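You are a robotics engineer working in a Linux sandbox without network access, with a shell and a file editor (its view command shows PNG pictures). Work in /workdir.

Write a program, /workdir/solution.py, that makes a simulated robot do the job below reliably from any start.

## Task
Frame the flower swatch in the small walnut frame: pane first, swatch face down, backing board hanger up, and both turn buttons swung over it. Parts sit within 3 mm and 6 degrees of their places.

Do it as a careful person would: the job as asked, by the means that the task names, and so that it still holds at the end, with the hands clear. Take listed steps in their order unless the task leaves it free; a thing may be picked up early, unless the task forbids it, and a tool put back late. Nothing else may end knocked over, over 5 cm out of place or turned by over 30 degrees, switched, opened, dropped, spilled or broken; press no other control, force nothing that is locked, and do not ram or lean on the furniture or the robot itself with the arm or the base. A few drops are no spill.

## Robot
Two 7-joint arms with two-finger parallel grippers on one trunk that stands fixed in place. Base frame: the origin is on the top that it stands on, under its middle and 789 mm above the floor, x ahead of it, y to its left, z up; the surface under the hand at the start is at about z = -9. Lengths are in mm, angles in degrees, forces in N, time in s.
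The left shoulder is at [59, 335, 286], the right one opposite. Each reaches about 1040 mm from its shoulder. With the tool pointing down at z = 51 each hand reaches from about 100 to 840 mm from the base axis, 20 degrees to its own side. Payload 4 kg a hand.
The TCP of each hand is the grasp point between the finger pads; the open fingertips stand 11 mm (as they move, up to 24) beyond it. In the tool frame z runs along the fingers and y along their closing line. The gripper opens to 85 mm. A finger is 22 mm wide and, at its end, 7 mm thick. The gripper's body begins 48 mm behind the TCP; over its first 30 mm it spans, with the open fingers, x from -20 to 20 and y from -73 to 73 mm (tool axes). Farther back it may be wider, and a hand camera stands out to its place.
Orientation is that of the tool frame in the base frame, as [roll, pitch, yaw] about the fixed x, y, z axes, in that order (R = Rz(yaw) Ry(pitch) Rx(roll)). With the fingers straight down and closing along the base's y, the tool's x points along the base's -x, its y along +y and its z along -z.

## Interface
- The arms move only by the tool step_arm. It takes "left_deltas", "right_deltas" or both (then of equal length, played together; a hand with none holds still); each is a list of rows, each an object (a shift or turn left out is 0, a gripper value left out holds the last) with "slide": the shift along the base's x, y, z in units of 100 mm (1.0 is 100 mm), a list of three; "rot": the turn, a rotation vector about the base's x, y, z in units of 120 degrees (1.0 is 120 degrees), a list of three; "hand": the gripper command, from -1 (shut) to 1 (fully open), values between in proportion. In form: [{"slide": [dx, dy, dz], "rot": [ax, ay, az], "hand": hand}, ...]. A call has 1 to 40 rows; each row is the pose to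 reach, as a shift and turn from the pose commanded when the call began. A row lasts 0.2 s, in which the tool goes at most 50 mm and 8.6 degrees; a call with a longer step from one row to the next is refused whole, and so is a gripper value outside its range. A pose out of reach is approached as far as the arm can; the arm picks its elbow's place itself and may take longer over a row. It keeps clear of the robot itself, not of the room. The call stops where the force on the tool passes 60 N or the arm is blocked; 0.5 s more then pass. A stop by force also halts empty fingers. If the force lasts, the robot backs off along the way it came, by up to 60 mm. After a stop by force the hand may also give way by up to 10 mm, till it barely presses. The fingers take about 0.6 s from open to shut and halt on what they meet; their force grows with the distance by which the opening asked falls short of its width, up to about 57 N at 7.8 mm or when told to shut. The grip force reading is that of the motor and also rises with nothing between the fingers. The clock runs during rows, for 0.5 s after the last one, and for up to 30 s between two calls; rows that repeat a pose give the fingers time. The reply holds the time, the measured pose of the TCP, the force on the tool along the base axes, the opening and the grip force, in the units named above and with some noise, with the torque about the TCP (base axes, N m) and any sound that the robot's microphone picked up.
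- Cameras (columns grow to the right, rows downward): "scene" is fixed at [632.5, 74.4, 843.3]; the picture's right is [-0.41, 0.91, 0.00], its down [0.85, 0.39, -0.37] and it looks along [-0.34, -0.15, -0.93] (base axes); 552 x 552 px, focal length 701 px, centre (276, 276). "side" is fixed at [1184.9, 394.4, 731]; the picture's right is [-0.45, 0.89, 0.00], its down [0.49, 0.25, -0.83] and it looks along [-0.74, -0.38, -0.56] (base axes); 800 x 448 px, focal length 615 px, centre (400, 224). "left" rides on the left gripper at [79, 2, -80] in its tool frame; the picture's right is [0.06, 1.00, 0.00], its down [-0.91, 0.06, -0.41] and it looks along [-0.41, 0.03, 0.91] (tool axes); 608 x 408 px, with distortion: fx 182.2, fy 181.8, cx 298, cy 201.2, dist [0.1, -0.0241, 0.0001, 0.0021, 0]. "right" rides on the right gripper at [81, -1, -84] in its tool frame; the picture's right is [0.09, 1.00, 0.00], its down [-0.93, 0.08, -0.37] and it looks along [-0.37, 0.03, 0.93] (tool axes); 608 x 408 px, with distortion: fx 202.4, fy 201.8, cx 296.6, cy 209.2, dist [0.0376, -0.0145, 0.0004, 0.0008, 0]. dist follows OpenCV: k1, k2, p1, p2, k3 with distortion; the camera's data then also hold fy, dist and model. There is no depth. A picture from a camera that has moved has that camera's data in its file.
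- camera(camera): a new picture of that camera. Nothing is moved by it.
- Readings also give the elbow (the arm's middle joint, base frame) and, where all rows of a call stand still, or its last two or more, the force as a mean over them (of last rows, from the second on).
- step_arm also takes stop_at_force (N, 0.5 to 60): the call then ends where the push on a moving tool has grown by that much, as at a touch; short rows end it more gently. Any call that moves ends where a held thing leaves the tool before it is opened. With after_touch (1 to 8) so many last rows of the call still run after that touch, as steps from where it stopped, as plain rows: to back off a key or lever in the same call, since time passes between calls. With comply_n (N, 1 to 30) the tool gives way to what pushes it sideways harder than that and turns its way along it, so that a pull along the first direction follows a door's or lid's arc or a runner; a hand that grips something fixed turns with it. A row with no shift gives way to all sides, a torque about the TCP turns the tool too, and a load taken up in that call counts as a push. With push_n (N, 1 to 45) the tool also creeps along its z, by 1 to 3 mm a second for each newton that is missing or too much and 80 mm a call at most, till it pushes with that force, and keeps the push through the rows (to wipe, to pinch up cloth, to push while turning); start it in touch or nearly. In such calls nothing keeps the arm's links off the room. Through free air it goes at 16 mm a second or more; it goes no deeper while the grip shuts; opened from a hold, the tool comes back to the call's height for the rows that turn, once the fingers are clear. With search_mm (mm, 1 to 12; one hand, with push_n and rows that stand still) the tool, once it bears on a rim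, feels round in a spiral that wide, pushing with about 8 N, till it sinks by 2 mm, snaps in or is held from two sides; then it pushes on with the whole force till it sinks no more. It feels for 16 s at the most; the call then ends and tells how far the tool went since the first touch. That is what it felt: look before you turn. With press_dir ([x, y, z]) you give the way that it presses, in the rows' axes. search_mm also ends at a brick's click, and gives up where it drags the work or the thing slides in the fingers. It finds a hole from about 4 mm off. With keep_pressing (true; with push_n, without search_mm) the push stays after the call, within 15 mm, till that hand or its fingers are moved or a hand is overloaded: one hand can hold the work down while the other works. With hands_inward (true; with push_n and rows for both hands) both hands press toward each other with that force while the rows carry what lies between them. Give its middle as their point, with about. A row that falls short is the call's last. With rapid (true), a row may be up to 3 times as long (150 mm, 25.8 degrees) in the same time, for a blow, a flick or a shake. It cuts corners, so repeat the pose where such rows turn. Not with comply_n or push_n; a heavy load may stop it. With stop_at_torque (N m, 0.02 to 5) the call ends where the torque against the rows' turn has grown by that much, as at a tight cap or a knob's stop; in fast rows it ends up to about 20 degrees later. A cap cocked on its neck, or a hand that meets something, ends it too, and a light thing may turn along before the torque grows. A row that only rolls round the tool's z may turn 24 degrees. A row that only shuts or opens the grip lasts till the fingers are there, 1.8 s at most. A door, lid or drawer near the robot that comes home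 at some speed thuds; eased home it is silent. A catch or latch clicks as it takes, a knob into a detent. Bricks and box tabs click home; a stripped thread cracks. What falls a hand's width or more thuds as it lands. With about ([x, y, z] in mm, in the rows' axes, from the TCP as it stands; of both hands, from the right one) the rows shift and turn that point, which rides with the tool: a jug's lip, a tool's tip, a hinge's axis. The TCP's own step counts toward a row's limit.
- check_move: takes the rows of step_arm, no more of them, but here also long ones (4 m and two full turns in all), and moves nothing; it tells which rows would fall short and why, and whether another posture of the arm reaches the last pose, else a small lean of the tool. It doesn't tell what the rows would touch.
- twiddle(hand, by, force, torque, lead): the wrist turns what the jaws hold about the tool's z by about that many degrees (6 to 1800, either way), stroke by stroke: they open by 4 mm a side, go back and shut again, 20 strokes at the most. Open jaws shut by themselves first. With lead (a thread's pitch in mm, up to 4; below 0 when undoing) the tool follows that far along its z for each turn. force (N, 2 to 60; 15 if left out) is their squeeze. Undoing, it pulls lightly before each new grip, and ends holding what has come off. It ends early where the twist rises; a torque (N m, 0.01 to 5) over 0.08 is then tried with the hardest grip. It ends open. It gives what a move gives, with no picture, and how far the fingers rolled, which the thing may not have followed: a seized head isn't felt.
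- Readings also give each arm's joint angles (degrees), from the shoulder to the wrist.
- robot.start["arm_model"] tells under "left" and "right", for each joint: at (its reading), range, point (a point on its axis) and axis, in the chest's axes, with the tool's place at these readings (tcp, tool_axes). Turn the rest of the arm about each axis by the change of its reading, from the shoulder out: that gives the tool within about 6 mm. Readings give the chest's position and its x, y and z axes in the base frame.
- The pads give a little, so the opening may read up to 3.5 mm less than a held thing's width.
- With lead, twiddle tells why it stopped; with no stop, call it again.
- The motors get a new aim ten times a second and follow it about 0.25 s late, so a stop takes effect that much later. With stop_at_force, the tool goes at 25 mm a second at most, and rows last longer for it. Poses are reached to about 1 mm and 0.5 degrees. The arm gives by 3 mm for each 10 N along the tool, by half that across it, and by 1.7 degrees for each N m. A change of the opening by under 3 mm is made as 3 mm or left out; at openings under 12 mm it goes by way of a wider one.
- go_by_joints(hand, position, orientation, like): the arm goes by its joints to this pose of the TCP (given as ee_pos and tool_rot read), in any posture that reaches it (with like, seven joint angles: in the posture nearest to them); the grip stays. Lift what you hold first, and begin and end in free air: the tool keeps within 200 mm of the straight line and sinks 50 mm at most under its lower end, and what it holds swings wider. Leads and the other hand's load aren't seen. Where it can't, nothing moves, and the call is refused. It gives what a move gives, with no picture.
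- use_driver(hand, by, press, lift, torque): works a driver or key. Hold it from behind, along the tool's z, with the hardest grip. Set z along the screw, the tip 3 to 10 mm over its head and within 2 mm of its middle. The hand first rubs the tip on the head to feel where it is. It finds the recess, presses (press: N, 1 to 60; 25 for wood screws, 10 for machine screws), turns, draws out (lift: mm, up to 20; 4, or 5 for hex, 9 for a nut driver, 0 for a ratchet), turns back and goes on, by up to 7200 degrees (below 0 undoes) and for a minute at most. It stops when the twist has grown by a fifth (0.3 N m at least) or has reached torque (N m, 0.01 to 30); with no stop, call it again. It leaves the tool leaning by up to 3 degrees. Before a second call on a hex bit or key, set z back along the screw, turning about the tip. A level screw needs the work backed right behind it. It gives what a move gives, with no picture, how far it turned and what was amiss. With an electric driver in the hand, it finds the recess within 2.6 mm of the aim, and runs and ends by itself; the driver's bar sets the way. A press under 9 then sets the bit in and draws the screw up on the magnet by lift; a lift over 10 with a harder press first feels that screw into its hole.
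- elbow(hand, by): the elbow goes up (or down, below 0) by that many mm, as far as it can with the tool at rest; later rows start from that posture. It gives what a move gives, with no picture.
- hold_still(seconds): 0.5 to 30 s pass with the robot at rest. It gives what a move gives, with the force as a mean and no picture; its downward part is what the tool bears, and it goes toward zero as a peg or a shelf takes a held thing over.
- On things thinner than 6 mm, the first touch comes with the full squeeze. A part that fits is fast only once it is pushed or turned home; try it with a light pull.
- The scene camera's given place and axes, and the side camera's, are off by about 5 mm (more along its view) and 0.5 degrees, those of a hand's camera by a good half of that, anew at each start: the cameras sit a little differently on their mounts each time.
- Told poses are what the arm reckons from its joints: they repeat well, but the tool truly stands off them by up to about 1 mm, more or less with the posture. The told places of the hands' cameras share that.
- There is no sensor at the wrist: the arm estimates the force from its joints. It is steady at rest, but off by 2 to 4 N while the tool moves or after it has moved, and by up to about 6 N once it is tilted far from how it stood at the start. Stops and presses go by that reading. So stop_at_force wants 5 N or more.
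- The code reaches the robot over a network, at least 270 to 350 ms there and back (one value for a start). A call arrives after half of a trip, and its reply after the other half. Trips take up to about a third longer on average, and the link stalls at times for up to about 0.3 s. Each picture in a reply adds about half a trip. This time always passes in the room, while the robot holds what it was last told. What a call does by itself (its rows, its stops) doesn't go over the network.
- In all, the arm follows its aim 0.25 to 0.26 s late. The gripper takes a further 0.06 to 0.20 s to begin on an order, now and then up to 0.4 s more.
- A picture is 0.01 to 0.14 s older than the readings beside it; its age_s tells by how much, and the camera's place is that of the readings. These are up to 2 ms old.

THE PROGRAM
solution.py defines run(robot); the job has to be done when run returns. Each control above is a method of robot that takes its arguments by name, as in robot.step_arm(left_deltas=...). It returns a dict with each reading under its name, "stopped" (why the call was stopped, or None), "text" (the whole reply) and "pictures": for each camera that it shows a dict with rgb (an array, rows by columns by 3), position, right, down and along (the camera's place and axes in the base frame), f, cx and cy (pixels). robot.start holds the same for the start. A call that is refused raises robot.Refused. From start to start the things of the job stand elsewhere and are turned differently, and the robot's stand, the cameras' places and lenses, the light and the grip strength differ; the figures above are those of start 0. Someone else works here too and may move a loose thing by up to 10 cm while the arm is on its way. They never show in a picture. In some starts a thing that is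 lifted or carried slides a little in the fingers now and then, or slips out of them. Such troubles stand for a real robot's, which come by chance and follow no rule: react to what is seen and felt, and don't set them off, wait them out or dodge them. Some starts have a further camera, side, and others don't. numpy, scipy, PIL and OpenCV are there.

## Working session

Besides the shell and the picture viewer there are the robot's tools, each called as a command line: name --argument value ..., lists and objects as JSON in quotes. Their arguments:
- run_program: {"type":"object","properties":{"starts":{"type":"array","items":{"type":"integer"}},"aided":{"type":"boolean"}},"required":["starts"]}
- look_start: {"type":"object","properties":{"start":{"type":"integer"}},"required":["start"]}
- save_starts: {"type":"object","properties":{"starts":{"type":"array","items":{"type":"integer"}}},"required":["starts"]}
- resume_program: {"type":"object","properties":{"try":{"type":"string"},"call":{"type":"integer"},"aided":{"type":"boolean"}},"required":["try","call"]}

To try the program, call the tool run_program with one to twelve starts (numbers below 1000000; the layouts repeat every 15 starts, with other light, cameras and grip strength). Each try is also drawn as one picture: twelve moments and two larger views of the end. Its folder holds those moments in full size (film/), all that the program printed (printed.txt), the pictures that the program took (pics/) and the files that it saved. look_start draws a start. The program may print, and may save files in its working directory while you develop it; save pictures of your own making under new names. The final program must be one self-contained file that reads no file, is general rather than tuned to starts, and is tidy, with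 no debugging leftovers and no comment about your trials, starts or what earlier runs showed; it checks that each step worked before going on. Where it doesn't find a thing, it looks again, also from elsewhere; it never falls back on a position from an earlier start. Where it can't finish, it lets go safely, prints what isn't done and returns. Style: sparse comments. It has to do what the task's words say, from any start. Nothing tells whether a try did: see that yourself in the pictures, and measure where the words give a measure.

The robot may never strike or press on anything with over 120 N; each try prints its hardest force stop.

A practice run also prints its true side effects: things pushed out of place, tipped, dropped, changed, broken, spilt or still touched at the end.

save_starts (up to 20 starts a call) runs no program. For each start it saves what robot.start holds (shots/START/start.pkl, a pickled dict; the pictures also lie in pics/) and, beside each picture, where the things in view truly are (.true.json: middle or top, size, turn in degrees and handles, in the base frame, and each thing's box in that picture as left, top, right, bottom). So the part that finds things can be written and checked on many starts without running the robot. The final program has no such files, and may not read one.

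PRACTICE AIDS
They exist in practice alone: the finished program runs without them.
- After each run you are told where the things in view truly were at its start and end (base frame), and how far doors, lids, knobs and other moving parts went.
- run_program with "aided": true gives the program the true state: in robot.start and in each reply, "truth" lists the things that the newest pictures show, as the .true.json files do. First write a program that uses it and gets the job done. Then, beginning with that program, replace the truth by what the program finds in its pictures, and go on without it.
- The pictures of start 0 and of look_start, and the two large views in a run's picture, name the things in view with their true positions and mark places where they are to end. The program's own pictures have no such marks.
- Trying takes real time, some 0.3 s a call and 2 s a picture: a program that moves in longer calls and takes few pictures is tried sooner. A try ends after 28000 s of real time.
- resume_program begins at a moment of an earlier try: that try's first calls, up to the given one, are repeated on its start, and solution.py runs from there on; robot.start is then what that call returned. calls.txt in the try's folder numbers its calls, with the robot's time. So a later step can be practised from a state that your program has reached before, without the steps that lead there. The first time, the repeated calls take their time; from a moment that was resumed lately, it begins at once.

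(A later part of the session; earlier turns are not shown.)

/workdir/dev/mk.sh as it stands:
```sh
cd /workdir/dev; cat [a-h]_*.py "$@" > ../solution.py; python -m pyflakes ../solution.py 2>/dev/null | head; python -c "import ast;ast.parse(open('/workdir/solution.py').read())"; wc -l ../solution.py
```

```bash
cd /workdir/dev && sh mk.sh && wc -l ../solution.py && cat ../solution.py | sed -n 1,520p
```

```text
1402 ../solution.py
1402 ../solution.py
"""Frames the flower swatch: pane, swatch face down, backing board, then both turn buttons."""
import collections
import contextlib
import itertools
import re

import cv2
import numpy as np
from scipy import ndimage
from scipy.spatial import ConvexHull, cKDTree
from scipy.spatial.transform import Rotation

X, Y, Z = np.eye(3)


# ---------------------------------------------------------------- geometry

def norm(v):
    return np.linalg.norm(v, axis=-1)


def unit(v):
    return v / np.maximum(norm(v), 1e-9)[..., None]


def wrap(angle, period=360):
    return (angle + period / 2) % period - period / 2


def bearing(v):
    return np.degrees(np.arctan2(v[1], v[0]))


def angle_between(a, b):
    return np.degrees(np.arccos(np.clip(unit(a) @ unit(b), -1, 1)))


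def shift(v):
    T = np.eye(4)
    T[:3, 3] = v
    return T


def turn(v):
    T = np.eye(4)
    T[:3, :3] = cv2.Rodrigues(np.radians(np.asarray(v, float)))[0]
    return T


def turn_about(point, v):
    return shift(point) @ turn(v) @ shift(-np.asarray(point))


def rotvec(R):
    return Rotation.from_matrix(R[:3, :3]).as_rotvec(degrees=True)


def inv(T):
    return np.linalg.inv(T)


def pos(T):
    return T[:3, 3]


def apply(T, points):
    return np.asarray(points, float) @ T[:3, :3].T + T[:3, 3]


def flat_pose(centre, yaw):
    return shift(centre) @ turn(Z * yaw)


def yaw_of(T):
    return bearing(T[:3, 0])


def tilt_of(T):
    return angle_between(T[:3, 2], Z)


def gap(a, b):
    """Distance and angle between two poses."""
    return norm(pos(a) - pos(b)), norm(rotvec(a[:3, :3] @ b[:3, :3].T))


DOWN = turn(X * 180)
HALF_TURN = turn(Z * 180)


def tool_pose(point, heading, swing=(0, 0, 0)):
    """A tool that points down with its camera toward heading, then swung aside."""
    return shift(point) @ turn(swing) @ turn(Z * heading) @ DOWN


def split_pose(T):
    swing = unit(np.cross(-Z, T[:3, 2])) * angle_between(-Z, T[:3, 2])
    return pos(T), yaw_of(turn(-swing) @ T), swing



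# ---------------------------------------------------------------- arms

FULL_OPENING = 85
EYE = np.array([80, 0, -82])
UPPER_ARM, FOREARM, WRIST = 420, 314, 309
# Balls (x, y, z, radius) in the tool frame that cover the hand, its camera and the wrist.
HAND_BALLS = np.array([
    [0, 30, -10, 26], [0, -30, -10, 26], [0, 40, -62, 36], [0, -40, -62, 36], [0, 0, -110, 48],
    [80, 0, -92, 34], [-55, 0, -118, 32], [0, 0, -170, 48], [55, 0, -170, 42], [0, 0, -240, 48],
    [0, 0, -WRIST, 58]])


class Trouble(Exception):
    """A step did not go as planned."""


def tip_reach(opening):
    """How far the fingertips stand beyond the TCP."""
    return 10.5 + (np.sqrt(57.15 ** 2 - (opening / 2 - 5) ** 2) - 43.1) * 0.942


def eased(count):
    steps = np.minimum(np.minimum(np.arange(1, count + 3), np.arange(count + 2, 0, -1)), 3)
    return np.cumsum(steps) / steps.sum()


class Arm:
    def __init__(self, robot, name):
        self.robot, self.name = robot, name
        self.outward = 1 if name == "left" else -1
        self.shoulder = np.add(robot.start["arm_model"][name]["point"][1], robot.start["chest position"])
        self.read(robot.start)
        self.aim = self.pose

    def read(self, reply):
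        def get(key):
            return reply[f"{self.name}_{key}"]

        self.pose = shift(get("ee_pos"))
        self.pose[:3, :3] = Rotation.from_euler("xyz", get("tool_rot"), degrees=True).as_matrix()
        self.opening, self.squeeze = get("opening"), get("grasp_force")
        self.force, self.joints = np.array(get("force")), get("joint angles")

    def wrist(self, T):
        return apply(T, -Z * WRIST) - self.shoulder

    def strain(self, T):
        """How awkward a tool pose is with the elbow up: 0 is easy, over 50 is hopeless."""
        wrist = self.wrist(T)
        span = norm(wrist)
        if not 246 < span < 728:
            return 100
        dip = np.arccos((FOREARM ** 2 + span ** 2 - UPPER_ARM ** 2) / (2 * FOREARM * span))
        forearm = apply(turn(unit(np.cross(Z, wrist)) * np.degrees(dip)), wrist)
        bend = angle_between(forearm, T[:3, 2])
        roll = angle_between(np.cross(T[:3, 2], forearm), T[:3, 1])
        excess = [(300 - span) / 25, (span - 670) / 25, (20 - bend) / 12, (bend - 95) / 10,
                  (roll - 115) / 25, (150 - norm(wrist[:2])) / 30, -wrist[0] / 50]
        return np.sum(np.maximum(excess, 0) ** 2)

    def line(self, a, b, step=35, step_turn=7.5):
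        """Poses from a to b. Long ways curve round the shoulder; the roll keeps the last joint off its end."""
        (p, heading, swing), (q, last_heading, last_swing) = split_pose(a), split_pose(b)
        start, end = bearing(self.wrist(a)), bearing(self.wrist(b))
        wound = -self.outward * self.joints[6] if gap(a, self.aim)[1] < 1 else 0
        roll = wrap(last_heading - end) + end - wrap(heading - start - wound) - start - wound
        if gap(a, b)[1] < 15:
            roll = wrap(roll)
        out, back = (complex(*(point - self.shoulder)[:2]) for point in (p, q))
        sweep = np.log(back / out)
        far = abs(back - out) > 80

        def point(t):
            around = out * np.exp(sweep * t) - out - (back - out) * t
            return p + (q - p) * t + far * np.array([around.real, around.imag, 0])

        length = np.hypot(abs(sweep) * max(abs(out), abs(back)), (q - p)[2]) if far else norm(q - p)
        count = max(length / step, (abs(roll) + norm(last_swing - swing)) / step_turn)
        return [tool_pose(point(t), heading + roll * t, swing + (last_swing - swing) * t)
                for t in (eased(int(np.ceil(count))) if count > 0.5 else [1])]

    def rows(self, poses, openings=None):
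        rows, before = [], np.zeros(3)
        for k, T in enumerate(poses):
            v = rotvec(T[:3, :3] @ self.aim[:3, :3].T)
            before = min(v, v - unit(v) * 360, key=lambda w: norm(w - before))
            rows.append({"slide": ((pos(T) - pos(self.aim)) / 100).tolist(), "rot": (before / 120).tolist()})
            if openings:
                rows[-1]["hand"] = float(np.clip(2 * openings[k] / FULL_OPENING - 1, -1, 1))
        return {f"{self.name}_deltas": rows}

    def reach(self, poses):
        """How many of the poses the arm can play before one falls short."""
        try:
            text = self.robot.check_move(**self.rows(poses))["text"]
        except self.robot.Refused:
            return 0
        if "every row is in reach" in text:
            return len(poses)
        first = re.search(r"row (\d+)", text)
        return int(first[1]) - 1 if first else 0

    def send(self, poses, openings=None, **options):
        try:
            reply = self.robot.step_arm(**self.rows(poses, openings), **options)
        except self.robot.Refused as refusal:
            raise Trouble(f"a move was refused: {refusal}") from None
        self.read(reply)
        self.aim = poses[-1]
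        if reply["stopped"] or "out of reach" in reply["text"]:
            self.aim = self.pose
            return reply["stopped"] or "a pose was out of reach"
        return None

    def follow(self, poses, openings=None, free=True):
        """Plays the poses. In free air the readings also correct the reckoned aim."""
        poses, openings = poses + poses[-1:], openings and openings + openings[-1:]
        for k in range(0, len(poses), 40):
            stop = self.send(poses[k:k + 40], openings and openings[k:k + 40])
            if stop:
                raise Trouble(stop)
        if free:
            off, twist = gap(self.pose, self.aim)
            share = 1 if off > 1.2 or twist > 0.7 else 0.3
            twist = rotvec(self.pose[:3, :3] @ self.aim[:3, :3].T)
            self.aim = (shift((pos(self.pose) - pos(self.aim)) * share)
                        @ turn_about(pos(self.aim), twist * share) @ self.aim)

    def move(self, T, step=35, free=True):
        self.follow(self.line(self.aim, T, step), free=free)

    def settle(self, T, within=0.35):
        """Moves till the readings agree with T."""
        for _ in range(5):
            self.move(T @ inv(self.pose) @ self.aim, 8, free=False)
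            off, twist = gap(self.pose, T)
            if off < within and twist < 0.5:
                break

    def grip(self, *openings):
        self.follow([self.aim] * len(openings), list(openings), free=False)

    def touch(self, T, force=6):
        """Creeps toward T and tells whether the tool met something on the way."""
        start, way = self.aim, pos(T) - pos(self.aim)
        count = int(np.clip(norm(way) / 1.5, 1, 40))
        stop = self.send([shift(way * (k + 1) / count) @ start for k in range(count)], stop_at_force=force)
        if stop:
            self.aim = shift(unit(way) * ((pos(self.pose) - pos(start)) @ unit(way))) @ start
        return bool(stop)


# ---------------------------------------------------------------- pictures

# Brightness, then red against green and yellow against blue, which count for more.
OPPONENT = np.array([[0.3, 1, 0.5], [0.4, -1, 0.5], [0.3, 0, -1]], np.float32) * np.float32([1, 1.5, 1.5])
TONES = np.array([[1, 0.5, 1 / 3], [-1, 0.5, 1 / 3], [0, -1, 1 / 3]], np.float32)


def box(pose, low, high):
    return inv(pose), np.minimum(low, high), np.maximum(low, high)


def hand_boxes(tool, opening):
    tip, half = tip_reach(opening), opening / 2
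    boxes = [box(tool, [-38, -45, -140], [38, 45, -62]), box(tool, [-22, -40, -70], [22, 40, -52])]
    for side in (-1, 1):
        boxes += [box(tool, [-12, side * (half - 0.5), tip - 39], [12, side * (half + 9), tip + 1]),
                  box(tool, [-9, side * half, tip - 39], [9, side * (half + 15), tip - 2]),
                  box(tool, [-20, side * max(half - 14, 0), -100], [20, side * (half + 32), tip - 36])]
    return boxes


def tones(colours):
    """Redness, yellowness and lightness on a log scale, where a colour cast is a mere offset."""
    return np.log(np.maximum(colours @ inv(OPPONENT), 0) + 12) @ TONES


class View:
    """A picture, its camera's place and the boxes that hide parts of it."""

    def __init__(self, picture, blockers=()):
        self.image = picture["rgb"].astype(np.float32) @ OPPONENT
        sample = tones(self.image[::4, ::4].reshape(-1, 3))
        self.cast = np.median(sample[sample[:, 2] >= min(4.3, np.median(sample[:, 2]))], 0)
        self.pose = shift(picture["position"])
        self.pose[:3, :3] = np.column_stack([picture["right"], picture["down"], picture["along"]])
        self.focal = np.array([picture["f"], picture.get("fy", picture["f"])])
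        self.centre = np.array([picture["cx"], picture["cy"]]) - 0.5
        self.dist = picture.get("dist", np.zeros(5))
        self.blockers = list(blockers)

    def project(self, points):
        local = apply(inv(self.pose), points)
        x, y = np.moveaxis(local[..., :2] / np.maximum(local[..., 2:], 1), -1, 0)
        k1, k2, p1, p2, k3 = self.dist
        r = np.minimum(x * x + y * y, 4)
        gain = 1 + r * (k1 + r * (k2 + r * k3)) + 2 * (p1 * y + p2 * x).clip(-0.1, 0.1)
        return np.stack([x * gain + p2 * r, y * gain + p1 * r], -1) * self.focal + self.centre

    def at(self, pixels):
        grid = pixels.astype(np.float32).reshape(len(pixels), -1, 2)
        colours = cv2.remap(self.image, grid, None, cv2.INTER_LINEAR, borderMode=cv2.BORDER_REPLICATE)
        return colours.reshape(*pixels.shape[:-1], 3)

    def colours(self, points):
        return self.at(self.project(points))

    def tones(self, points):
        return tones(self.colours(points)) - self.cast

    def sees(self, points, blockers=()):
        pixels = self.project(points)
        seen = np.all((pixels > 3) & (pixels < np.array(self.image.shape[1::-1]) - 4), -1)
        for to_box, low, high in self.blockers + list(blockers):
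            eye = apply(to_box, pos(self.pose))
            ray = apply(to_box, points) - eye + 1e-9
            a, b = (low - eye) / ray, (high - eye) / ray
            enter, leave = np.minimum(a, b).max(-1), np.maximum(a, b).min(-1)
            seen &= (enter > leave) | (leave < 0) | (enter > 1 - 0.6 / norm(ray))
        return seen


# ---------------------------------------------------------------- shapes

# Sizes at scale 1; the true scale is measured.
SHEET = np.array([86.5, 54.4])
FRAME, POCKET = np.array([127, 94.8]), np.array([89.2, 57])
FRAME_HEIGHT, RIM, PIVOT = 13.7, 18.9, 54
REST, RIB_HEIGHT, RIB_OFFSET = np.array([230, 80, 16]), 11, 22
SIDES = np.array([X, Y, -X, -Y])
THICKNESS = {"pane": 2, "swatch": 2.7, "board": 3.5}
HANGER = np.array([28, 12, 10.6])
BUTTON = np.array([[-4, -4, 0], [21, 4, 12]])


def outline(size, z, drop=0, centre=(0, 0), hole=False, sides=range(4), piece=12):
    """Short stretches of a rectangle's edges: start, end, way off the face, and the wall below."""
    stretches = []
    for side in sides:
        out = apply(turn(Z * 90 * side), X)
        half = size[1 - side % 2] / 2 - 1.5
        stops = np.linspace(-half, half, max(1, round(2 * half / piece)) + 1)
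        points = [*centre, z] + out * size[side % 2] / 2 + np.cross(Z, out) * stops[:, None]
        stretches += [[a, b, -out if hole else out, -Z * drop] for a, b in zip(points, points[1:])]
    return stretches


def patch(size, z, count=(9, 6), centre=(0, 0)):
    x, y = np.meshgrid(*[np.linspace(-s / 2, s / 2, n) for s, n in zip(size, count)])
    return np.column_stack([x.ravel() + centre[0], y.ravel() + centre[1], np.full(x.size, float(z))])


def block(size, bottom, top, centre=(0, 0)):
    half = np.array(size[:2]) / 2
    return [*(centre - half), bottom], [*(centre + half), top]


class Shape:
    def __init__(self, edges, face, blocks=()):
        self.edges, self.face, self.blocks = np.array(edges, float), np.array(face), np.array(blocks)
        self.points = np.vstack([self.edges[:, 0], self.face])


def finger_shape(opening, origin):
    """The outline of both pads, in the tool's axes about origin."""
    tip, half, edges, face = tip_reach(opening), opening / 2, [], []
    for side in (-1, 1):
        stretches = [[(9.3, half + 3, tip), (9.3, half + 7, tip), X],
                     [(9.3, half + 8.1, tip - 1.5), (9.3, half + 8.1, tip - 5.5), Y]]
        stretches += [[(x, half, tip), (x + 7, half, tip), -Y] for x in (-7, 0)]
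        stretches += [[(-10, half, tip - z), (-10, half, tip - z - 9), -X] for z in (6, 15, 24)]
        edges += [np.array([a, b, out, (0, 0, 0)]) * [1, side, 1] for a, b, out in stretches]
        face += [[x, side * half, tip - z] for x in (-4, 4) for z in (12, 25)]
    edges = np.array(edges)
    edges[:, :2] -= origin
    return Shape(edges, face - origin)


def ring(size, z):
    return np.array(outline(size, z))[:, 0]


SHAPES = {
    "frame": Shape(outline(FRAME, 0) + outline(POCKET, 0, hole=True), ring(FRAME - RIM, 0),
                   [block(FRAME * (1 - out ** 2) + RIM * out ** 2, -FRAME_HEIGHT, 0, out * (FRAME - RIM) / 2)
                    for out in SIDES[:, :2]]),
    "pane": Shape(outline(SHEET, 2, 2), patch(SHEET - 16, 2, (6, 4)), [block(SHEET, 0, 2)]),
    "swatch": Shape(outline(SHEET, 2.7, 2.7), patch(SHEET - 16, 2.7, (6, 4)), [block(SHEET, 0, 2.7)]),
    "board": Shape(outline(SHEET, 3.5, 2), ring(SHEET - 18, 3.5),
                   [block(SHEET, 0, 3.5), block(HANGER, 3.5, 3.5 + HANGER[2])]),
    "rest": Shape(outline(REST, -RIB_HEIGHT, 2, sides=(1, 3)), patch(REST[:2] - 14, -5, (12, 4)),
                  [block(REST, -REST[2], -RIB_HEIGHT)]
                  + [block((REST[0] + 60, 5.5), -RIB_HEIGHT, 0, (0, y)) for y in (-RIB_OFFSET, RIB_OFFSET)]),
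}
# Mean and spread of the tones that a thing shows against the room.
LOOKS = {
    "frame": [((0.2, 0.24, -0.35), (0.1, 0.12, 0.4))],
    "pane": [((-0.16, -0.06, 0.25), (0.08, 0.1, 0.35))],
    "swatch": [((0.25, 0.03, 0.28), (0.11, 0.09, 0.3)), ((0.03, 0.14, 0.45), (0.06, 0.1, 0.2))],
    "board": [((0.16, 0.32, 0), (0.07, 0.1, 0.35))],
    "rest": [((0.2, 0.38, -0.16), (0.09, 0.13, 0.4))],
}


def likeness(looks, seen):
    return np.max([np.exp(-np.sum(((seen - np.float32(mean)) / np.float32(spread)) ** 2, -1) / 6)
                   for mean, spread in looks], 0)


def boxes_of(shape, pose, scale):
    return [box(pose, low * scale, high * scale) for low, high in shape.blocks]


# ---------------------------------------------------------------- fitting shapes to edges

Fit = collections.namedtuple("Fit", "pose scale support shown")


def nudged(pose, change):
    return shift(change[:3]) @ turn_about(pos(pose), change[3:6]) @ pose


def turned_like(found, pose):
    """Every shape looks the same after half a turn; this picks the way round that is nearer to pose."""
    return found._replace(pose=found.pose @ HALF_TURN) if gap(found.pose, pose)[1] > 90 else found


def find_edges(view, shape, pose, scale, reach, blockers):
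    """For each visible stretch: how it moves with the pose, and the likely edges across it."""
    a, b = (apply(pose, shape.edges[:, k] * scale) for k in (0, 1))
    out, wall = (shape.edges[:, k] @ pose[:3, :3].T for k in (2, 3))
    wall = wall * scale * (np.sum((pos(view.pose) - a) * out, 1) > 0)[:, None]
    a, b = a + wall, b + wall
    blockers = list(blockers) + boxes_of(shape, pose, scale)
    middle, face = (a + b) / 2, apply(pose, shape.face * scale)
    seen = view.sees(np.array([a, b, middle]), blockers).all(0)
    face_seen = view.sees(face, blockers)
    own = np.median(view.colours(face[face_seen] if face_seen.any() else face), 0)

    start, end, centre = view.project(a), view.project(b), view.project(middle)
    across = unit((end - start) @ [[0, 1], [-1, 0]])
    across *= np.sign(np.sum((view.project(middle + out) - centre) * across, 1))[:, None]
    steps = np.arange(-reach - 3, reach + 3.1, 0.5)
    pixels = (centre[:, None, None] + across[:, None, None] * steps[:, None, None]
              + (end - start)[:, None, None] * np.linspace(-0.5, 0.5, 11)[:, None])
    colours = view.at(pixels).mean(2)
    slope = 2 * norm(ndimage.gaussian_filter1d(colours, 1.2, axis=1, order=1))
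    unlike = norm((colours - own) * [0.5, 1, 1]) + 4
    inner, outer = np.roll(unlike, 5, 1), np.roll(unlike, -5, 1)
    merit = np.tanh((slope / 6) ** 2) * (0.3 + 0.7 * np.clip(0.3 + 1.5 * (outer - inner) / (outer + inner), 0, 1))
    before, after = np.roll(slope, 1, 1), np.roll(slope, -1, 1)
    merit *= (slope > before) & (slope >= after) & (np.abs(steps) <= reach)
    merit *= np.sqrt(slope / (ndimage.maximum_filter1d(slope, 13, axis=1) + 1e-6))
    place = steps + 0.25 * ((after - before) / np.maximum(2 * slope - before - after, 1e-6)).clip(-1, 1)
    best = np.argsort(-merit, 1)[:, :4]

    pull = np.column_stack([np.sum((view.project(middle + axis) - centre) * across, 1) for axis in (X, Y, Z)])
    lever = middle - pos(pose)
    moves = np.column_stack([pull, np.radians(np.cross(lever, pull)), np.sum(lever * pull, 1) / 100])
    return moves[seen], np.take_along_axis(place, best, 1)[seen], np.take_along_axis(merit, best, 1)[seen]


def fit(shape, pose, scale, views, spread, blockers=()):
    """Refines a pose; spread tells how far x, y, z, the three turns and the size (%) may be off."""
    spread = np.maximum(spread, 1e-3)
    dice, total = np.random.default_rng(0), np.zeros(7)
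    zoom = max(view.focal[0] / norm(pos(view.pose) - apply(pose, shape.face[0])) for view in views)
    for reach, guesses in ((np.ceil(3 + 2.5 * spread[0] * zoom), 160), (4, 24), (3, 1)):
        found = [find_edges(view, shape, pose, scale, reach, blockers) for view in views]
        moves, places, merits = (np.concatenate(column) for column in zip(*found))
        if len(moves) < 5:
            return Fit(pose, scale, 0, 0)
        changes = dice.normal(size=(guesses, 7)) * spread * np.linspace(0, 1.2 if guesses > 100 else 0.3, guesses)[:, None]
        for slack in (reach / 2, reach / 3.5, 1.2, 0.9, 0.7, 0.7):
            misses = places - (changes @ moves.T)[..., None]
            weights = merits * np.exp(-0.5 * (misses / slack) ** 2)
            aims, weights = places[np.arange(len(places)), weights.argmax(2)], weights.max(2)
            weighted = moves.T * weights[:, None] * 4 / slack ** 2
            changes = np.linalg.solve(weighted @ moves + np.diag(spread ** -2.0),
                                      weighted @ aims[..., None] - (total / spread ** 2)[:, None])[..., 0]
        best = np.argmax(weights.sum(1) - 0.12 * np.sum(((total + changes) / spread) ** 2, 1))
        total += changes[best]
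        pose, scale = nudged(pose, changes[best]), scale * (1 + changes[best, 6] / 100)
    return Fit(pose, scale, weights[best].mean(), len(moves) / len(shape.edges) / len(views))


def mount_error(view, tool, opening):
    """The correction, in the tool frame, that puts a hand camera where its view of the pads says."""
    origin = apply(inv(tool), pos(view.pose))
    told = tool @ shift(origin)
    found = fit(finger_shape(opening, origin), told, 1, [view], [2.5, 2.5, 2.5, 0.3, 0.3, 0.3, 0])
    return inv(tool) @ told @ inv(found.pose) @ tool, found.support


# ---------------------------------------------------------------- searching

CELL = 2.5


def level_grid(centre, radius, cell=CELL):
    count = 2 * int(radius / cell) + 1
    return patch([(count - 1) * cell] * 2, 0, (count, count)).reshape(count, count, 3) + centre


def spot(name, view, centre, radius, scales, count=5):
    """The likeliest poses and scales of a thing that lies about level within radius of centre."""
    shape = SHAPES[name]
    middles = shape.edges[:, :2, :2].mean(1)
    axes = np.abs(shape.edges[:, 2]).argmax(1)
    margin = int(np.abs(middles).max() * max(scales) / CELL) + 2
    grid = level_grid(centre + Z * shape.edges[0, 0, 2], radius + margin * CELL)
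    layers = np.dstack([view.colours(grid), likeness(LOOKS[name], view.tones(grid)) * view.sees(grid)])
    size, half, found = len(grid), len(grid) // 2, []

    def gathered(maps, points):
        corners = np.round(points[:, :2] / CELL).astype(int) + margin
        return sum(m[y:y + size - 2 * margin, x:x + size - 2 * margin] for m, (x, y) in zip(maps, corners)) / len(points)
```

```bash
cd /workdir && sed -n 520,960p solution.py
```

```text
    for yaw in range(0, 180, 4):
        turned = cv2.warpAffine(layers, cv2.getRotationMatrix2D((half, half), yaw, 1), (size, size))
        colours, like = turned[..., :3].copy(), cv2.blur(turned[..., 3], (3, 3))
        slopes = [cv2.blur(cv2.Sobel(colours, -1, x, y, scale=1 / 4), (1 + 4 * y, 1 + 4 * x)) ** 2 @ np.ones(3, np.float32)
                  for x, y in ((1, 0), (0, 1))]
        clutter = cv2.blur(slopes[0] + slopes[1], (7, 7)) + 200
        edges = [cv2.GaussianBlur(cv2.dilate(slope / (slope + clutter), None), (3, 3), 0) for slope in slopes]
        for scale in scales:
            score = (gathered([edges[axis] for axis in axes], middles * scale) ** 2
                     * (0.1 + gathered(itertools.repeat(like), shape.face * scale)))
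            rows, columns = np.nonzero((score == cv2.dilate(score, np.ones((15, 15)))) & (score > 0.02))
            found += [(score[r, c], yaw, scale, c + margin - half, r + margin - half) for r, c in zip(rows, columns)]
    picks = []
    for _, yaw, scale, x, y in sorted(found, reverse=True)[:600]:
        pose = flat_pose(centre, yaw) @ shift([x * CELL, y * CELL, 0])
        if all(norm(pos(pose) - pos(other)) > 14 or abs(wrap(yaw - yaw_of(other), 180)) > 18 for other, _ in picks):
            picks.append((pose, scale))
        if len(picks) == count:
            break
    return picks


def resemblance(name, found, views, blockers=(), looks=None):
    """How much the visible part of a fitted face has the colour of the thing."""
    face = apply(found.pose, SHAPES[name].face * found.scale)
    seen = np.concatenate([view.tones(face)[view.sees(face, blockers)] for view in views])
    return likeness(looks or LOOKS[name], seen).mean() if len(seen) else 0


def rating(name, found, views, blockers=()):
    """Near 1 for a fit that surely shows the thing."""
    colour = resemblance(name, found, views, blockers)
    if name in THICKNESS:
        rival = max(resemblance(name, found, views, blockers, LOOKS[other]) for other in THICKNESS)
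        return found.support ** 4 * (colour + 0.1) * (colour >= rival) * min(1, found.shown / 0.75) ** 3
    return (found.support / 0.8) ** 3 * colour * min(1, found.shown / 0.3) ** 3


def shows_flowers(swatch, views):
    """Whether the swatch's face is up: it is pink, or, washed out by glare, shows one pattern in both views."""
    grid = apply(swatch.pose, patch((SHEET - 18) * swatch.scale, THICKNESS["swatch"], (69, 37))).reshape(37, 69, 3)
    greys = [view.colours(grid)[..., 0] for view in views]
    details = [ndimage.gaussian_filter(grey, 1.2) - ndimage.gaussian_filter(grey, 3) for grey in greys]
    clear = ndimage.binary_erosion(np.all([view.sees(grid) for view in views], 0), iterations=2)
    face, back = (resemblance("swatch", swatch, views, looks=[look]) for look in LOOKS["swatch"])
    return face > back or np.sum(details[0] * details[1] * clear) > 0.45 * clear.sum()


def button_pose(frame, scale, end, angle):
    """Origin at the screw, x along the button; angle 0 lies along the rim, 90 over the pocket."""
    return frame @ turn(Z * 180 * end) @ shift(X * PIVOT * scale) @ turn(Z * (90 + angle))


def button_angle(frame, scale, end, views):
    angles = np.arange(-135, 225, 2)
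    fin = np.array([[x, 0, z] for x in (8, 11, 14, 17) for z in (2, 5, 8, 11)]) * scale
    points = np.array([apply(button_pose(frame, scale, end, angle), fin) for angle in angles])
    seen = np.array([view.sees(points) for view in views])
    brass = np.array([view.tones(points) @ [-0.5, 1, 0] for view in views])
    brass = np.sum(brass * seen, (0, 2)) / (seen.sum((0, 2)) + 1)
    weights = np.maximum(brass - 0.6 * brass.max() - 0.4 * np.median(brass), 1e-9)
    return np.average(angles, weights=weights * (np.abs(angles - angles[brass.argmax()]) < 30))


def raised_points(view, others, table):
    """Points well above the table on which a view and its neighbours agree."""
    def enlarged(values):
        return cv2.resize(values.astype(np.float32), None, fx=4, fy=4)

    def around(values):
        return cv2.blur(values, (9, 9))

    def detail(source, points):
        grey = np.log(source.at(enlarged(source.project(points)))[..., 0] + 20)
        grey = cv2.GaussianBlur(grey, (0, 0), 0.7) - cv2.GaussianBlur(grey, (0, 0), 2.5)
        return grey, enlarged(ndimage.binary_erosion(source.sees(points))) / np.sqrt(around(grey ** 2) + 2e-5)

    eye = pos(view.pose)
    rays = level_grid([*eye[:2], table], 400, 4 * CELL) - eye
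    shares = 1 / np.arange(0.27, 2.5, 0.04)
    (own, own_gain), agreement = detail(view, eye + rays), []
    for share in shares:
        scores = [around(own * grey) * gain for grey, gain in (detail(other, eye + rays * share) for other in others)]
        agreement.append(own_gain * (np.mean if share < 0.9 else np.max)(scores, 0))
    agreement = np.array(agreement)
    raised = agreement.max(0) > np.maximum(agreement[shares >= 0.9].max(0) + 0.08, 0.5)
    raised = ndimage.binary_opening(raised, np.ones((2, 2)))
    return eye + enlarged(rays)[raised] * shares[agreement.argmax(0)[raised], None]


def tall_points(views, table):
    """The raised points that at least two views of a sweep find, thinned out."""
    clouds = [raised_points(b, [a, c], table) for a, b, c in zip(views, views[1:], views[2:])]
    points = np.vstack([a[cKDTree(b).query(a)[0] < 6] for a, b in itertools.combinations(clouds, 2)])
    cells, counts = np.unique(np.round(points / 10), axis=0, return_counts=True)
    return cells[counts >= 3] * 10


def bare_table(view, grid):
    """Where a level grid shows nothing but the plain top."""
    seen = cv2.GaussianBlur(view.tones(grid), (0, 0), 0.8)
    edges = np.abs(seen - cv2.GaussianBlur(seen, (0, 0), 2.5)).sum(-1)
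    return view.sees(grid) & (norm(seen[..., :2]) < 0.16) & (cv2.blur(edges, (3, 3)) < 0.05)


# ---------------------------------------------------------------- moving about and finding things

PARTS = ("pane", "swatch", "board")
# Height of each part's underside over the frame's rim once it is seated.
SEAT = {"pane": -9.3, "swatch": -7.3, "board": -4.6}


class HandCamera:
    def __init__(self, arm):
        self.arm, self.mounts = arm, []
        self.calibrate(arm.robot.start["pictures"][arm.name])

    def calibrate(self, picture):
        if self.arm.opening > FULL_OPENING - 1.5:
            mount, support = mount_error(View(picture), self.arm.pose, FULL_OPENING)
            if support > 0.75:
                self.mounts.append(mount)

    def shot(self):
        picture = self.arm.robot.camera(camera=self.arm.name)["pictures"][self.arm.name]
        self.calibrate(picture)
        return picture, self.arm.pose, self.arm.opening

    def view(self, shot=None):
        picture, tool, opening = shot or self.shot()
        view = View(picture, hand_boxes(tool, opening))
        view.pose = tool @ np.mean(self.mounts or [np.eye(4)], 0) @ inv(tool) @ view.pose
        return view


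class Bench:
    """Both arms, the cameras, and what is known of the things on the table."""

    def __init__(self, robot):
        self.robot = robot
        self.arms = [Arm(robot, "left"), Arm(robot, "right")]
        self.cameras = {arm: HandCamera(arm) for arm in self.arms}
        self.feet = [arm.shoulder[:2] for arm in self.arms] + [np.zeros(2)]
        self.parked = set()
        self.berths = {arm: [tool_pose(arm.shoulder + apply(turn(Z * angle * arm.outward), X * 370),
                                       (angle - 60) * arm.outward) for angle in (0, 20, 40, 60, 85)] for arm in self.arms}
        eye, along = (np.array(robot.start["pictures"]["scene"][key]) for key in ("position", "along"))
        self.middle = eye - along * eye[2] / along[2]
        self.load = np.zeros((0, 3))
        self.tall = np.zeros((0, 3))
        self.table, self.scale, self.scales = 0.0, 1.0, []
        self.known, self.buttons = {}, [0, 0]
        self.setbacks, self.dice = 0, np.random.default_rng(0)
        self.scene = self.pair = self.focus = None

    def crowding(self, poses):
        """How far the hand would come into the margin round tall things."""
        offsets = np.array([apply(T, HAND_BALLS[:, :3]) for T in poses])[:, :, None] - self.tall
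        offsets[..., 2] = np.maximum(offsets[..., 2] - 10, 0)
        return np.max(HAND_BALLS[:, 3:] + 20 - norm(offsets), initial=0)

    def route(self, arm, a, b, step=35, heights=(35, 80, 130, 210)):
        """A way from a to b that keeps the fingers and their load over the things between."""
        lowest = np.vstack([self.load, patch((22, 70), 20, (2, 2))])
        direct = [a] + arm.line(a, b, step)
        paths = [[shift(Z * max(0, self.table + height - apply(T, lowest)[:, 2].min())) @ T for T in direct]
                 for height in heights]
        path = paths[np.argmin([self.crowding(path) + height / 20 for path, height in zip(paths, heights)])]
        return arm.line(a, path[0], step) + path[1:] + arm.line(path[-1], b, step)

    def go(self, arm, T, **how):
        self.parked.discard(arm)
        arm.follow(self.route(arm, arm.aim, T, **how))

    def park(self, arm, wide=False):
        """Takes an arm just out of the other's way, or wide, out of the fixed cameras' sight of the work."""
        berths = self.berths[arm]
        edge = max((pos(thing.pose)[1] * arm.outward for thing in self.known.values()),
                   default=self.middle[1] * arm.outward + 100)
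        k = sum(pos(T)[1] * arm.outward < edge + (330 if wide else 240) for T in berths[:-1])
        if (wide or arm not in self.parked) and gap(arm.aim, berths[k])[0] > 20:
            try:
                self.go(arm, berths[k], step=45)
            except Trouble:
                del berths[max(k, 1):]
                raise
        self.parked.add(arm)

    def reach(self, arm, poses):
        """How many of the poses the arm can go to in turn."""
        legs = [self.route(arm, a, b) for a, b in zip([arm.aim] + poses, poses)]
        stride = max(4, sum(map(len, legs)) // (40 - len(legs)) + 1)
        legs = [leg[::-stride][::-1] for leg in legs]
        return np.searchsorted(np.cumsum([len(leg) for leg in legs]), arm.reach(sum(legs, [])), "right")

    def choose(self, options, purpose):
        """Takes options of (cost, tool poses, plan); gives an arm and a good plan that it can reach.

        After setbacks the choice varies, so that the same failure is not repeated.
        """
        ranked = []
        for arm, (cost, poses, plan) in itertools.product(self.arms, options):
            strain = max(arm.strain(T) for T in poses)
            if strain < 50:
                turning = sum(gap(a, b)[1] for a, b in zip([arm.aim] + poses, poses))
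                cost += strain + self.crowding(poses) / 2 + turning / 200 + (arm in self.parked)
                cost += self.dice.random() * min(self.setbacks, 4)
                ranked.append((cost, len(ranked), arm, poses, plan))
        dead_ends = {arm: [] for arm in self.arms}
        for _, _, arm, poses, plan in sorted(ranked):
            if len(dead_ends[arm]) > 25 or any(np.allclose(poses[:len(end)], end) for end in dead_ends[arm]):
                continue
            self.park(self.arms[arm is self.arms[0]])
            count = self.reach(arm, poses)
            if count == len(poses):
                return arm, plan
            dead_ends[arm].append(poses[:count + 1])
        raise Trouble(f"neither hand can {purpose}")

    def pictures(self, options):
        """Views from each pose of the best option of (cost, tool poses)."""
        arm, poses = self.choose([(cost, poses, poses) for cost, poses in options], "get a view")
        shots = []
        for T in poses:
            self.go(arm, T)
            if arm.opening < FULL_OPENING - 3:
                arm.grip(FULL_OPENING)
            shots.append(self.cameras[arm].shot())
        return [self.cameras[arm].view(shot) for shot in shots]

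    def look_at(self, pose, slants=(0, 20)):
        """Takes a close pair of views, diagonal to the thing's edges."""
        swings = [(slant / 13, side * slant) for slant in slants for side in SIDES[:4 if slant else 1]]
        self.pair = self.pictures([
            (cost + (distance - 170) / 20,
             [tool_pose(pos(pose), yaw_of(pose) + heading, swing) @ shift([distance / 4 - 80, y, 82 - distance])
              for y in (-45, 45)])
            for heading in (45, 135, 225, 315) for cost, swing in swings for distance in (170, 260)])
        self.focus = pos(pose)

    def sweep(self, centre, count, across=90):
        """Views from a zigzag high over centre, best in the direction across."""
        above = [*centre[:2], self.table + 290]
        return self.pictures([
            (2 - stride / 18 + abs(wrap(turned, 180)) / 10,
             [tool_pose(above, across + turned) @ shift([stride * (k - (count - 1) / 2) - 90, 25 * (-1) ** k, 0])
              @ turn(Y * 12) for k in range(count)])
            for turned in range(0, 360, 20) for stride in (36, 24)])

    def map_tall_things(self):
        places = np.array([pos(thing.pose) for thing in self.known.values()])
        axes = np.linalg.svd((places - places.mean(0)) * [1, 1, 0])[2]
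        centre = ((places @ axes.T).max(0) + (places @ axes.T).min(0)) @ axes / 2
        self.tall = tall_points(self.sweep(centre, 8, bearing(axes[0]) + 90), self.table)

    def solids(self, names):
        return [b for name in names if name in self.known for b in boxes_of(SHAPES[name], *self.known[name][:2])]

    def headroom(self, points, but):
        """How far the points can sink before one meets the table or a known thing."""
        room, solids = points[:, 2] - self.table, self.solids(set(self.known) - {but})
        solids += [box(button_pose(self.known["frame"].pose, self.scale, end, angle), *BUTTON * self.scale)
                   for end, angle in enumerate(self.buttons)]
        for to_box, low, high in solids:
            local = apply(to_box, points)
            over = np.all((local[:, :2] > low[:2] - 1.5) & (local[:, :2] < high[:2] + 1.5), 1)
            room = np.where(over, np.minimum(room, local[:, 2] - high[2]), room)
        return room.min()

    def seat(self, name):
        return self.known["frame"].pose @ shift(Z * SEAT[name] * self.scale)

    def pocket_fits(self, name, views):
        """Fits of a part that is seated in the frame, or has one side on the rim."""
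        starts = [self.seat(name)]
        for out, length in zip(SIDES, [*SHEET, *SHEET]):
            slope = np.cross(out, Z) * np.degrees(-SEAT[name] / length)
            starts.append(starts[0] @ shift(out * 4) @ turn_about(-out * length * self.scale / 2, slope))
        return [fit(SHAPES[name], start, self.scale, views, [2.5, 2.5, 0.8, 1.5, 1.5, 2, 0], self.solids(["frame"]))
                for start in starts]

    def candidates(self, name, views, centre, radius, fits=(), blockers=None):
        """Pairs of (score, fit) for a thing near centre, best first."""
        sized = self.scales and name != "rest"
        stereo, loose = len(views) > 1, name in PARTS
        if blockers is None:
            blockers = self.solids(set(["board"] if loose else PARTS) - {name})
        tilt = loose * (10 if stereo else 3)
        spread = [4, 4, stereo * (name != "rest") * 8, tilt, tilt, 4, 0.5 if sized else 4]
        scales = [self.scale] if sized else [0.93, 0.99, 1.05]
        starts = spot(name, views[0], np.array([*centre[:2], self.table + (10 if loose else 15)]), radius, scales)
        fits = list(fits) + [fit(SHAPES[name], pose, scale, views, spread, blockers) for pose, scale in starts]
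        return sorted(((rating(name, found, views, blockers), found) for found in fits), key=lambda pair: -pair[0])

    def overviews(self):
        """Views of the table, each with the middle of what it shows, from ever more places."""
        for arm in self.arms:
            self.park(arm, wide=True)
        self.scene = View(self.robot.camera(camera="scene")["pictures"]["scene"])
        yield self.scene, self.middle
        if "side" in self.robot.start["pictures"]:
            yield View(self.robot.camera(camera="side")["pictures"]["side"]), self.middle
        for centre in (self.middle, self.middle - Y * 220, self.middle + Y * 220):
            yield self.sweep(centre, 1)[0], centre

    def survey(self, names):
        """Notes roughly where the named things are."""
        for view, middle in self.overviews():
            for name in names:
                self.known.pop(name, None)
                for score, found in self.candidates(name, [view], middle, 480)[:1]:
                    if score > 0.3:
                        self.known[name] = found
            if self.known:
                return
        raise Trouble("none of the things is in sight")

    def guesses(self, name):
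        if name in self.known:
            yield self.known[name].pose
        for view, middle in self.overviews():
            yield from (found.pose for score, found in self.candidates(name, [view], middle, 480)[:2] if score > 0.15)

    def in_focus(self, pose):
        return self.pair is not None and norm(pos(pose) - self.focus) < 40

    def note_frame(self, found):
        self.scales.append(found.scale)
        self.scale = np.median(self.scales)
        self.table = pos(found.pose)[2] - FRAME_HEIGHT * self.scale
        self.buttons = [button_angle(found.pose, self.scale, end, self.pair) for end in (0, 1)]

    def find(self, name):
        """Measures a thing from close by, searching for it if it is not where it was."""
        for pose in self.guesses(name):
            for _ in range(2):
                if not self.in_focus(pose):
                    self.look_at(pose)
                framed = name in PARTS and self.in_focus(self.known["frame"].pose)
                fits = self.pocket_fits(name, self.pair) if framed else []
                ranked = self.candidates(name, self.pair, pos(pose), 130, fits)
                if not ranked:
                    break
                score, found = ranked[0][0], turned_like(ranked[0][1], pose)
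                as_expected = np.all(np.less(gap(found.pose, pose), (15, 12)))
                if score < (0.08 if as_expected else 0.25):
                    break
                self.known[name], pose = found, found.pose
                if self.in_focus(pose):
                    if name == "frame":
                        self.note_frame(found)
                    return pose
        raise Trouble(f"the {name} was not found")


# ---------------------------------------------------------------- the job

# pose is the tool's in the part's frame; a grip on_floor is found by touching what the part lies on.
Grip = collections.namedtuple("Grip", "cost pose width play squeeze on_floor")
Scoop = collections.namedtuple("Scoop", "edge ahead slope depth side offset stand lean way")
TRIES = 16
PINCH_DEPTH = 20
SLOPES = (35, 44, 53)
LEANS = (0, -15, 15, -28, 28)


def sine(angle):
    return np.sin(np.radians(angle))


def cosine(angle):
    return np.cos(np.radians(angle))


def tips_at(point, heading, lean, opening):
    """The tool leaning about its closing line, its tips over point and their lowest corner level with it."""
    return (flat_pose(point + Z * 11 * abs(sine(lean)), heading) @ DOWN @ turn(Y * lean)
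            @ shift(-Z * tip_reach(opening)))


def pusher(point, heading, swing):
    """Shut fingers for a push toward -x, with their lowest leading corner at point."""
    T = tool_pose(np.zeros(3), heading, swing)
    x, y, z = apply(T, patch((22, 14), tip_reach(0), (2, 2))).T
    return shift(np.subtract(point, [x.min(), y.mean(), z.min()])) @ T


def face_grip(free_length, lean=0, offset=0):
    """The tool holding an upright sheet by its faces, seen from the middle of the sheet's lower edge."""
    return tips_at([-offset, 0, free_length], 0, lean, 3)


def scoop_pose(scoop, tip, opening):
    """The tool sloping down toward a sheet, with the end of its lower pad at tip."""
    along = scoop.ahead * cosine(scoop.slope) - Z * sine(scoop.slope)
    up = scoop.ahead * sine(scoop.slope) + Z * cosine(scoop.slope)
    T = shift(tip + up * opening / 2 - along * tip_reach(opening))
    T[:3, :3] = np.column_stack([np.cross(up * scoop.side, along), up * scoop.side, along])
    return T


class Job(Bench):
    def __init__(self, robot):
        super().__init__(robot)
        self.working = self.hold = None
        self.board_moved = self.flowers = False
        self.sheet_squeeze = 0.3

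    @property
    def width(self):
        return SHEET[1] * self.scale

    # Taking and setting down

    def approach(self, arm, name, T, opening):
        """Hovers at T and makes sure that the thing is still where it was measured."""
        self.working, self.pair, before = arm, None, self.known[name]
        arm.grip(opening)
        self.go(arm, T)
        views = [self.cameras[arm].view()]
        found = fit(SHAPES[name], before.pose, self.scale, views, [2, 2, 0.6, 0.3, 0.3, 1.5, 0])
        if (found.support < 0.6 * before.support or gap(found.pose, before.pose)[0] > 7
                or resemblance(name, found, views) < 0.15):
            raise Trouble(f"the {name} is no longer where it was")

    def lower(self, arm, T):
        if arm.touch(T, force=12):
            raise Trouble("the fingers met something on the way down")

    def hanger_grips(self):
        grips = []
        for k, lean in itertools.product(range(4), LEANS):
            width = HANGER[1 - k % 2] * self.scale
            grips.append(Grip(abs(lean) / 8 + k % 2 * 2, tips_at(Z * 5.5, 90 * k, lean, width), width, 18, 8, False))
        return grips

    def edge_grips(self, name):
        """Grips across a flat part's width, as deep as the things under and beside it allow."""
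        part, width, grips = self.known[name].pose, self.width, []
        squeeze = self.sheet_squeeze if name == "swatch" else 6
```

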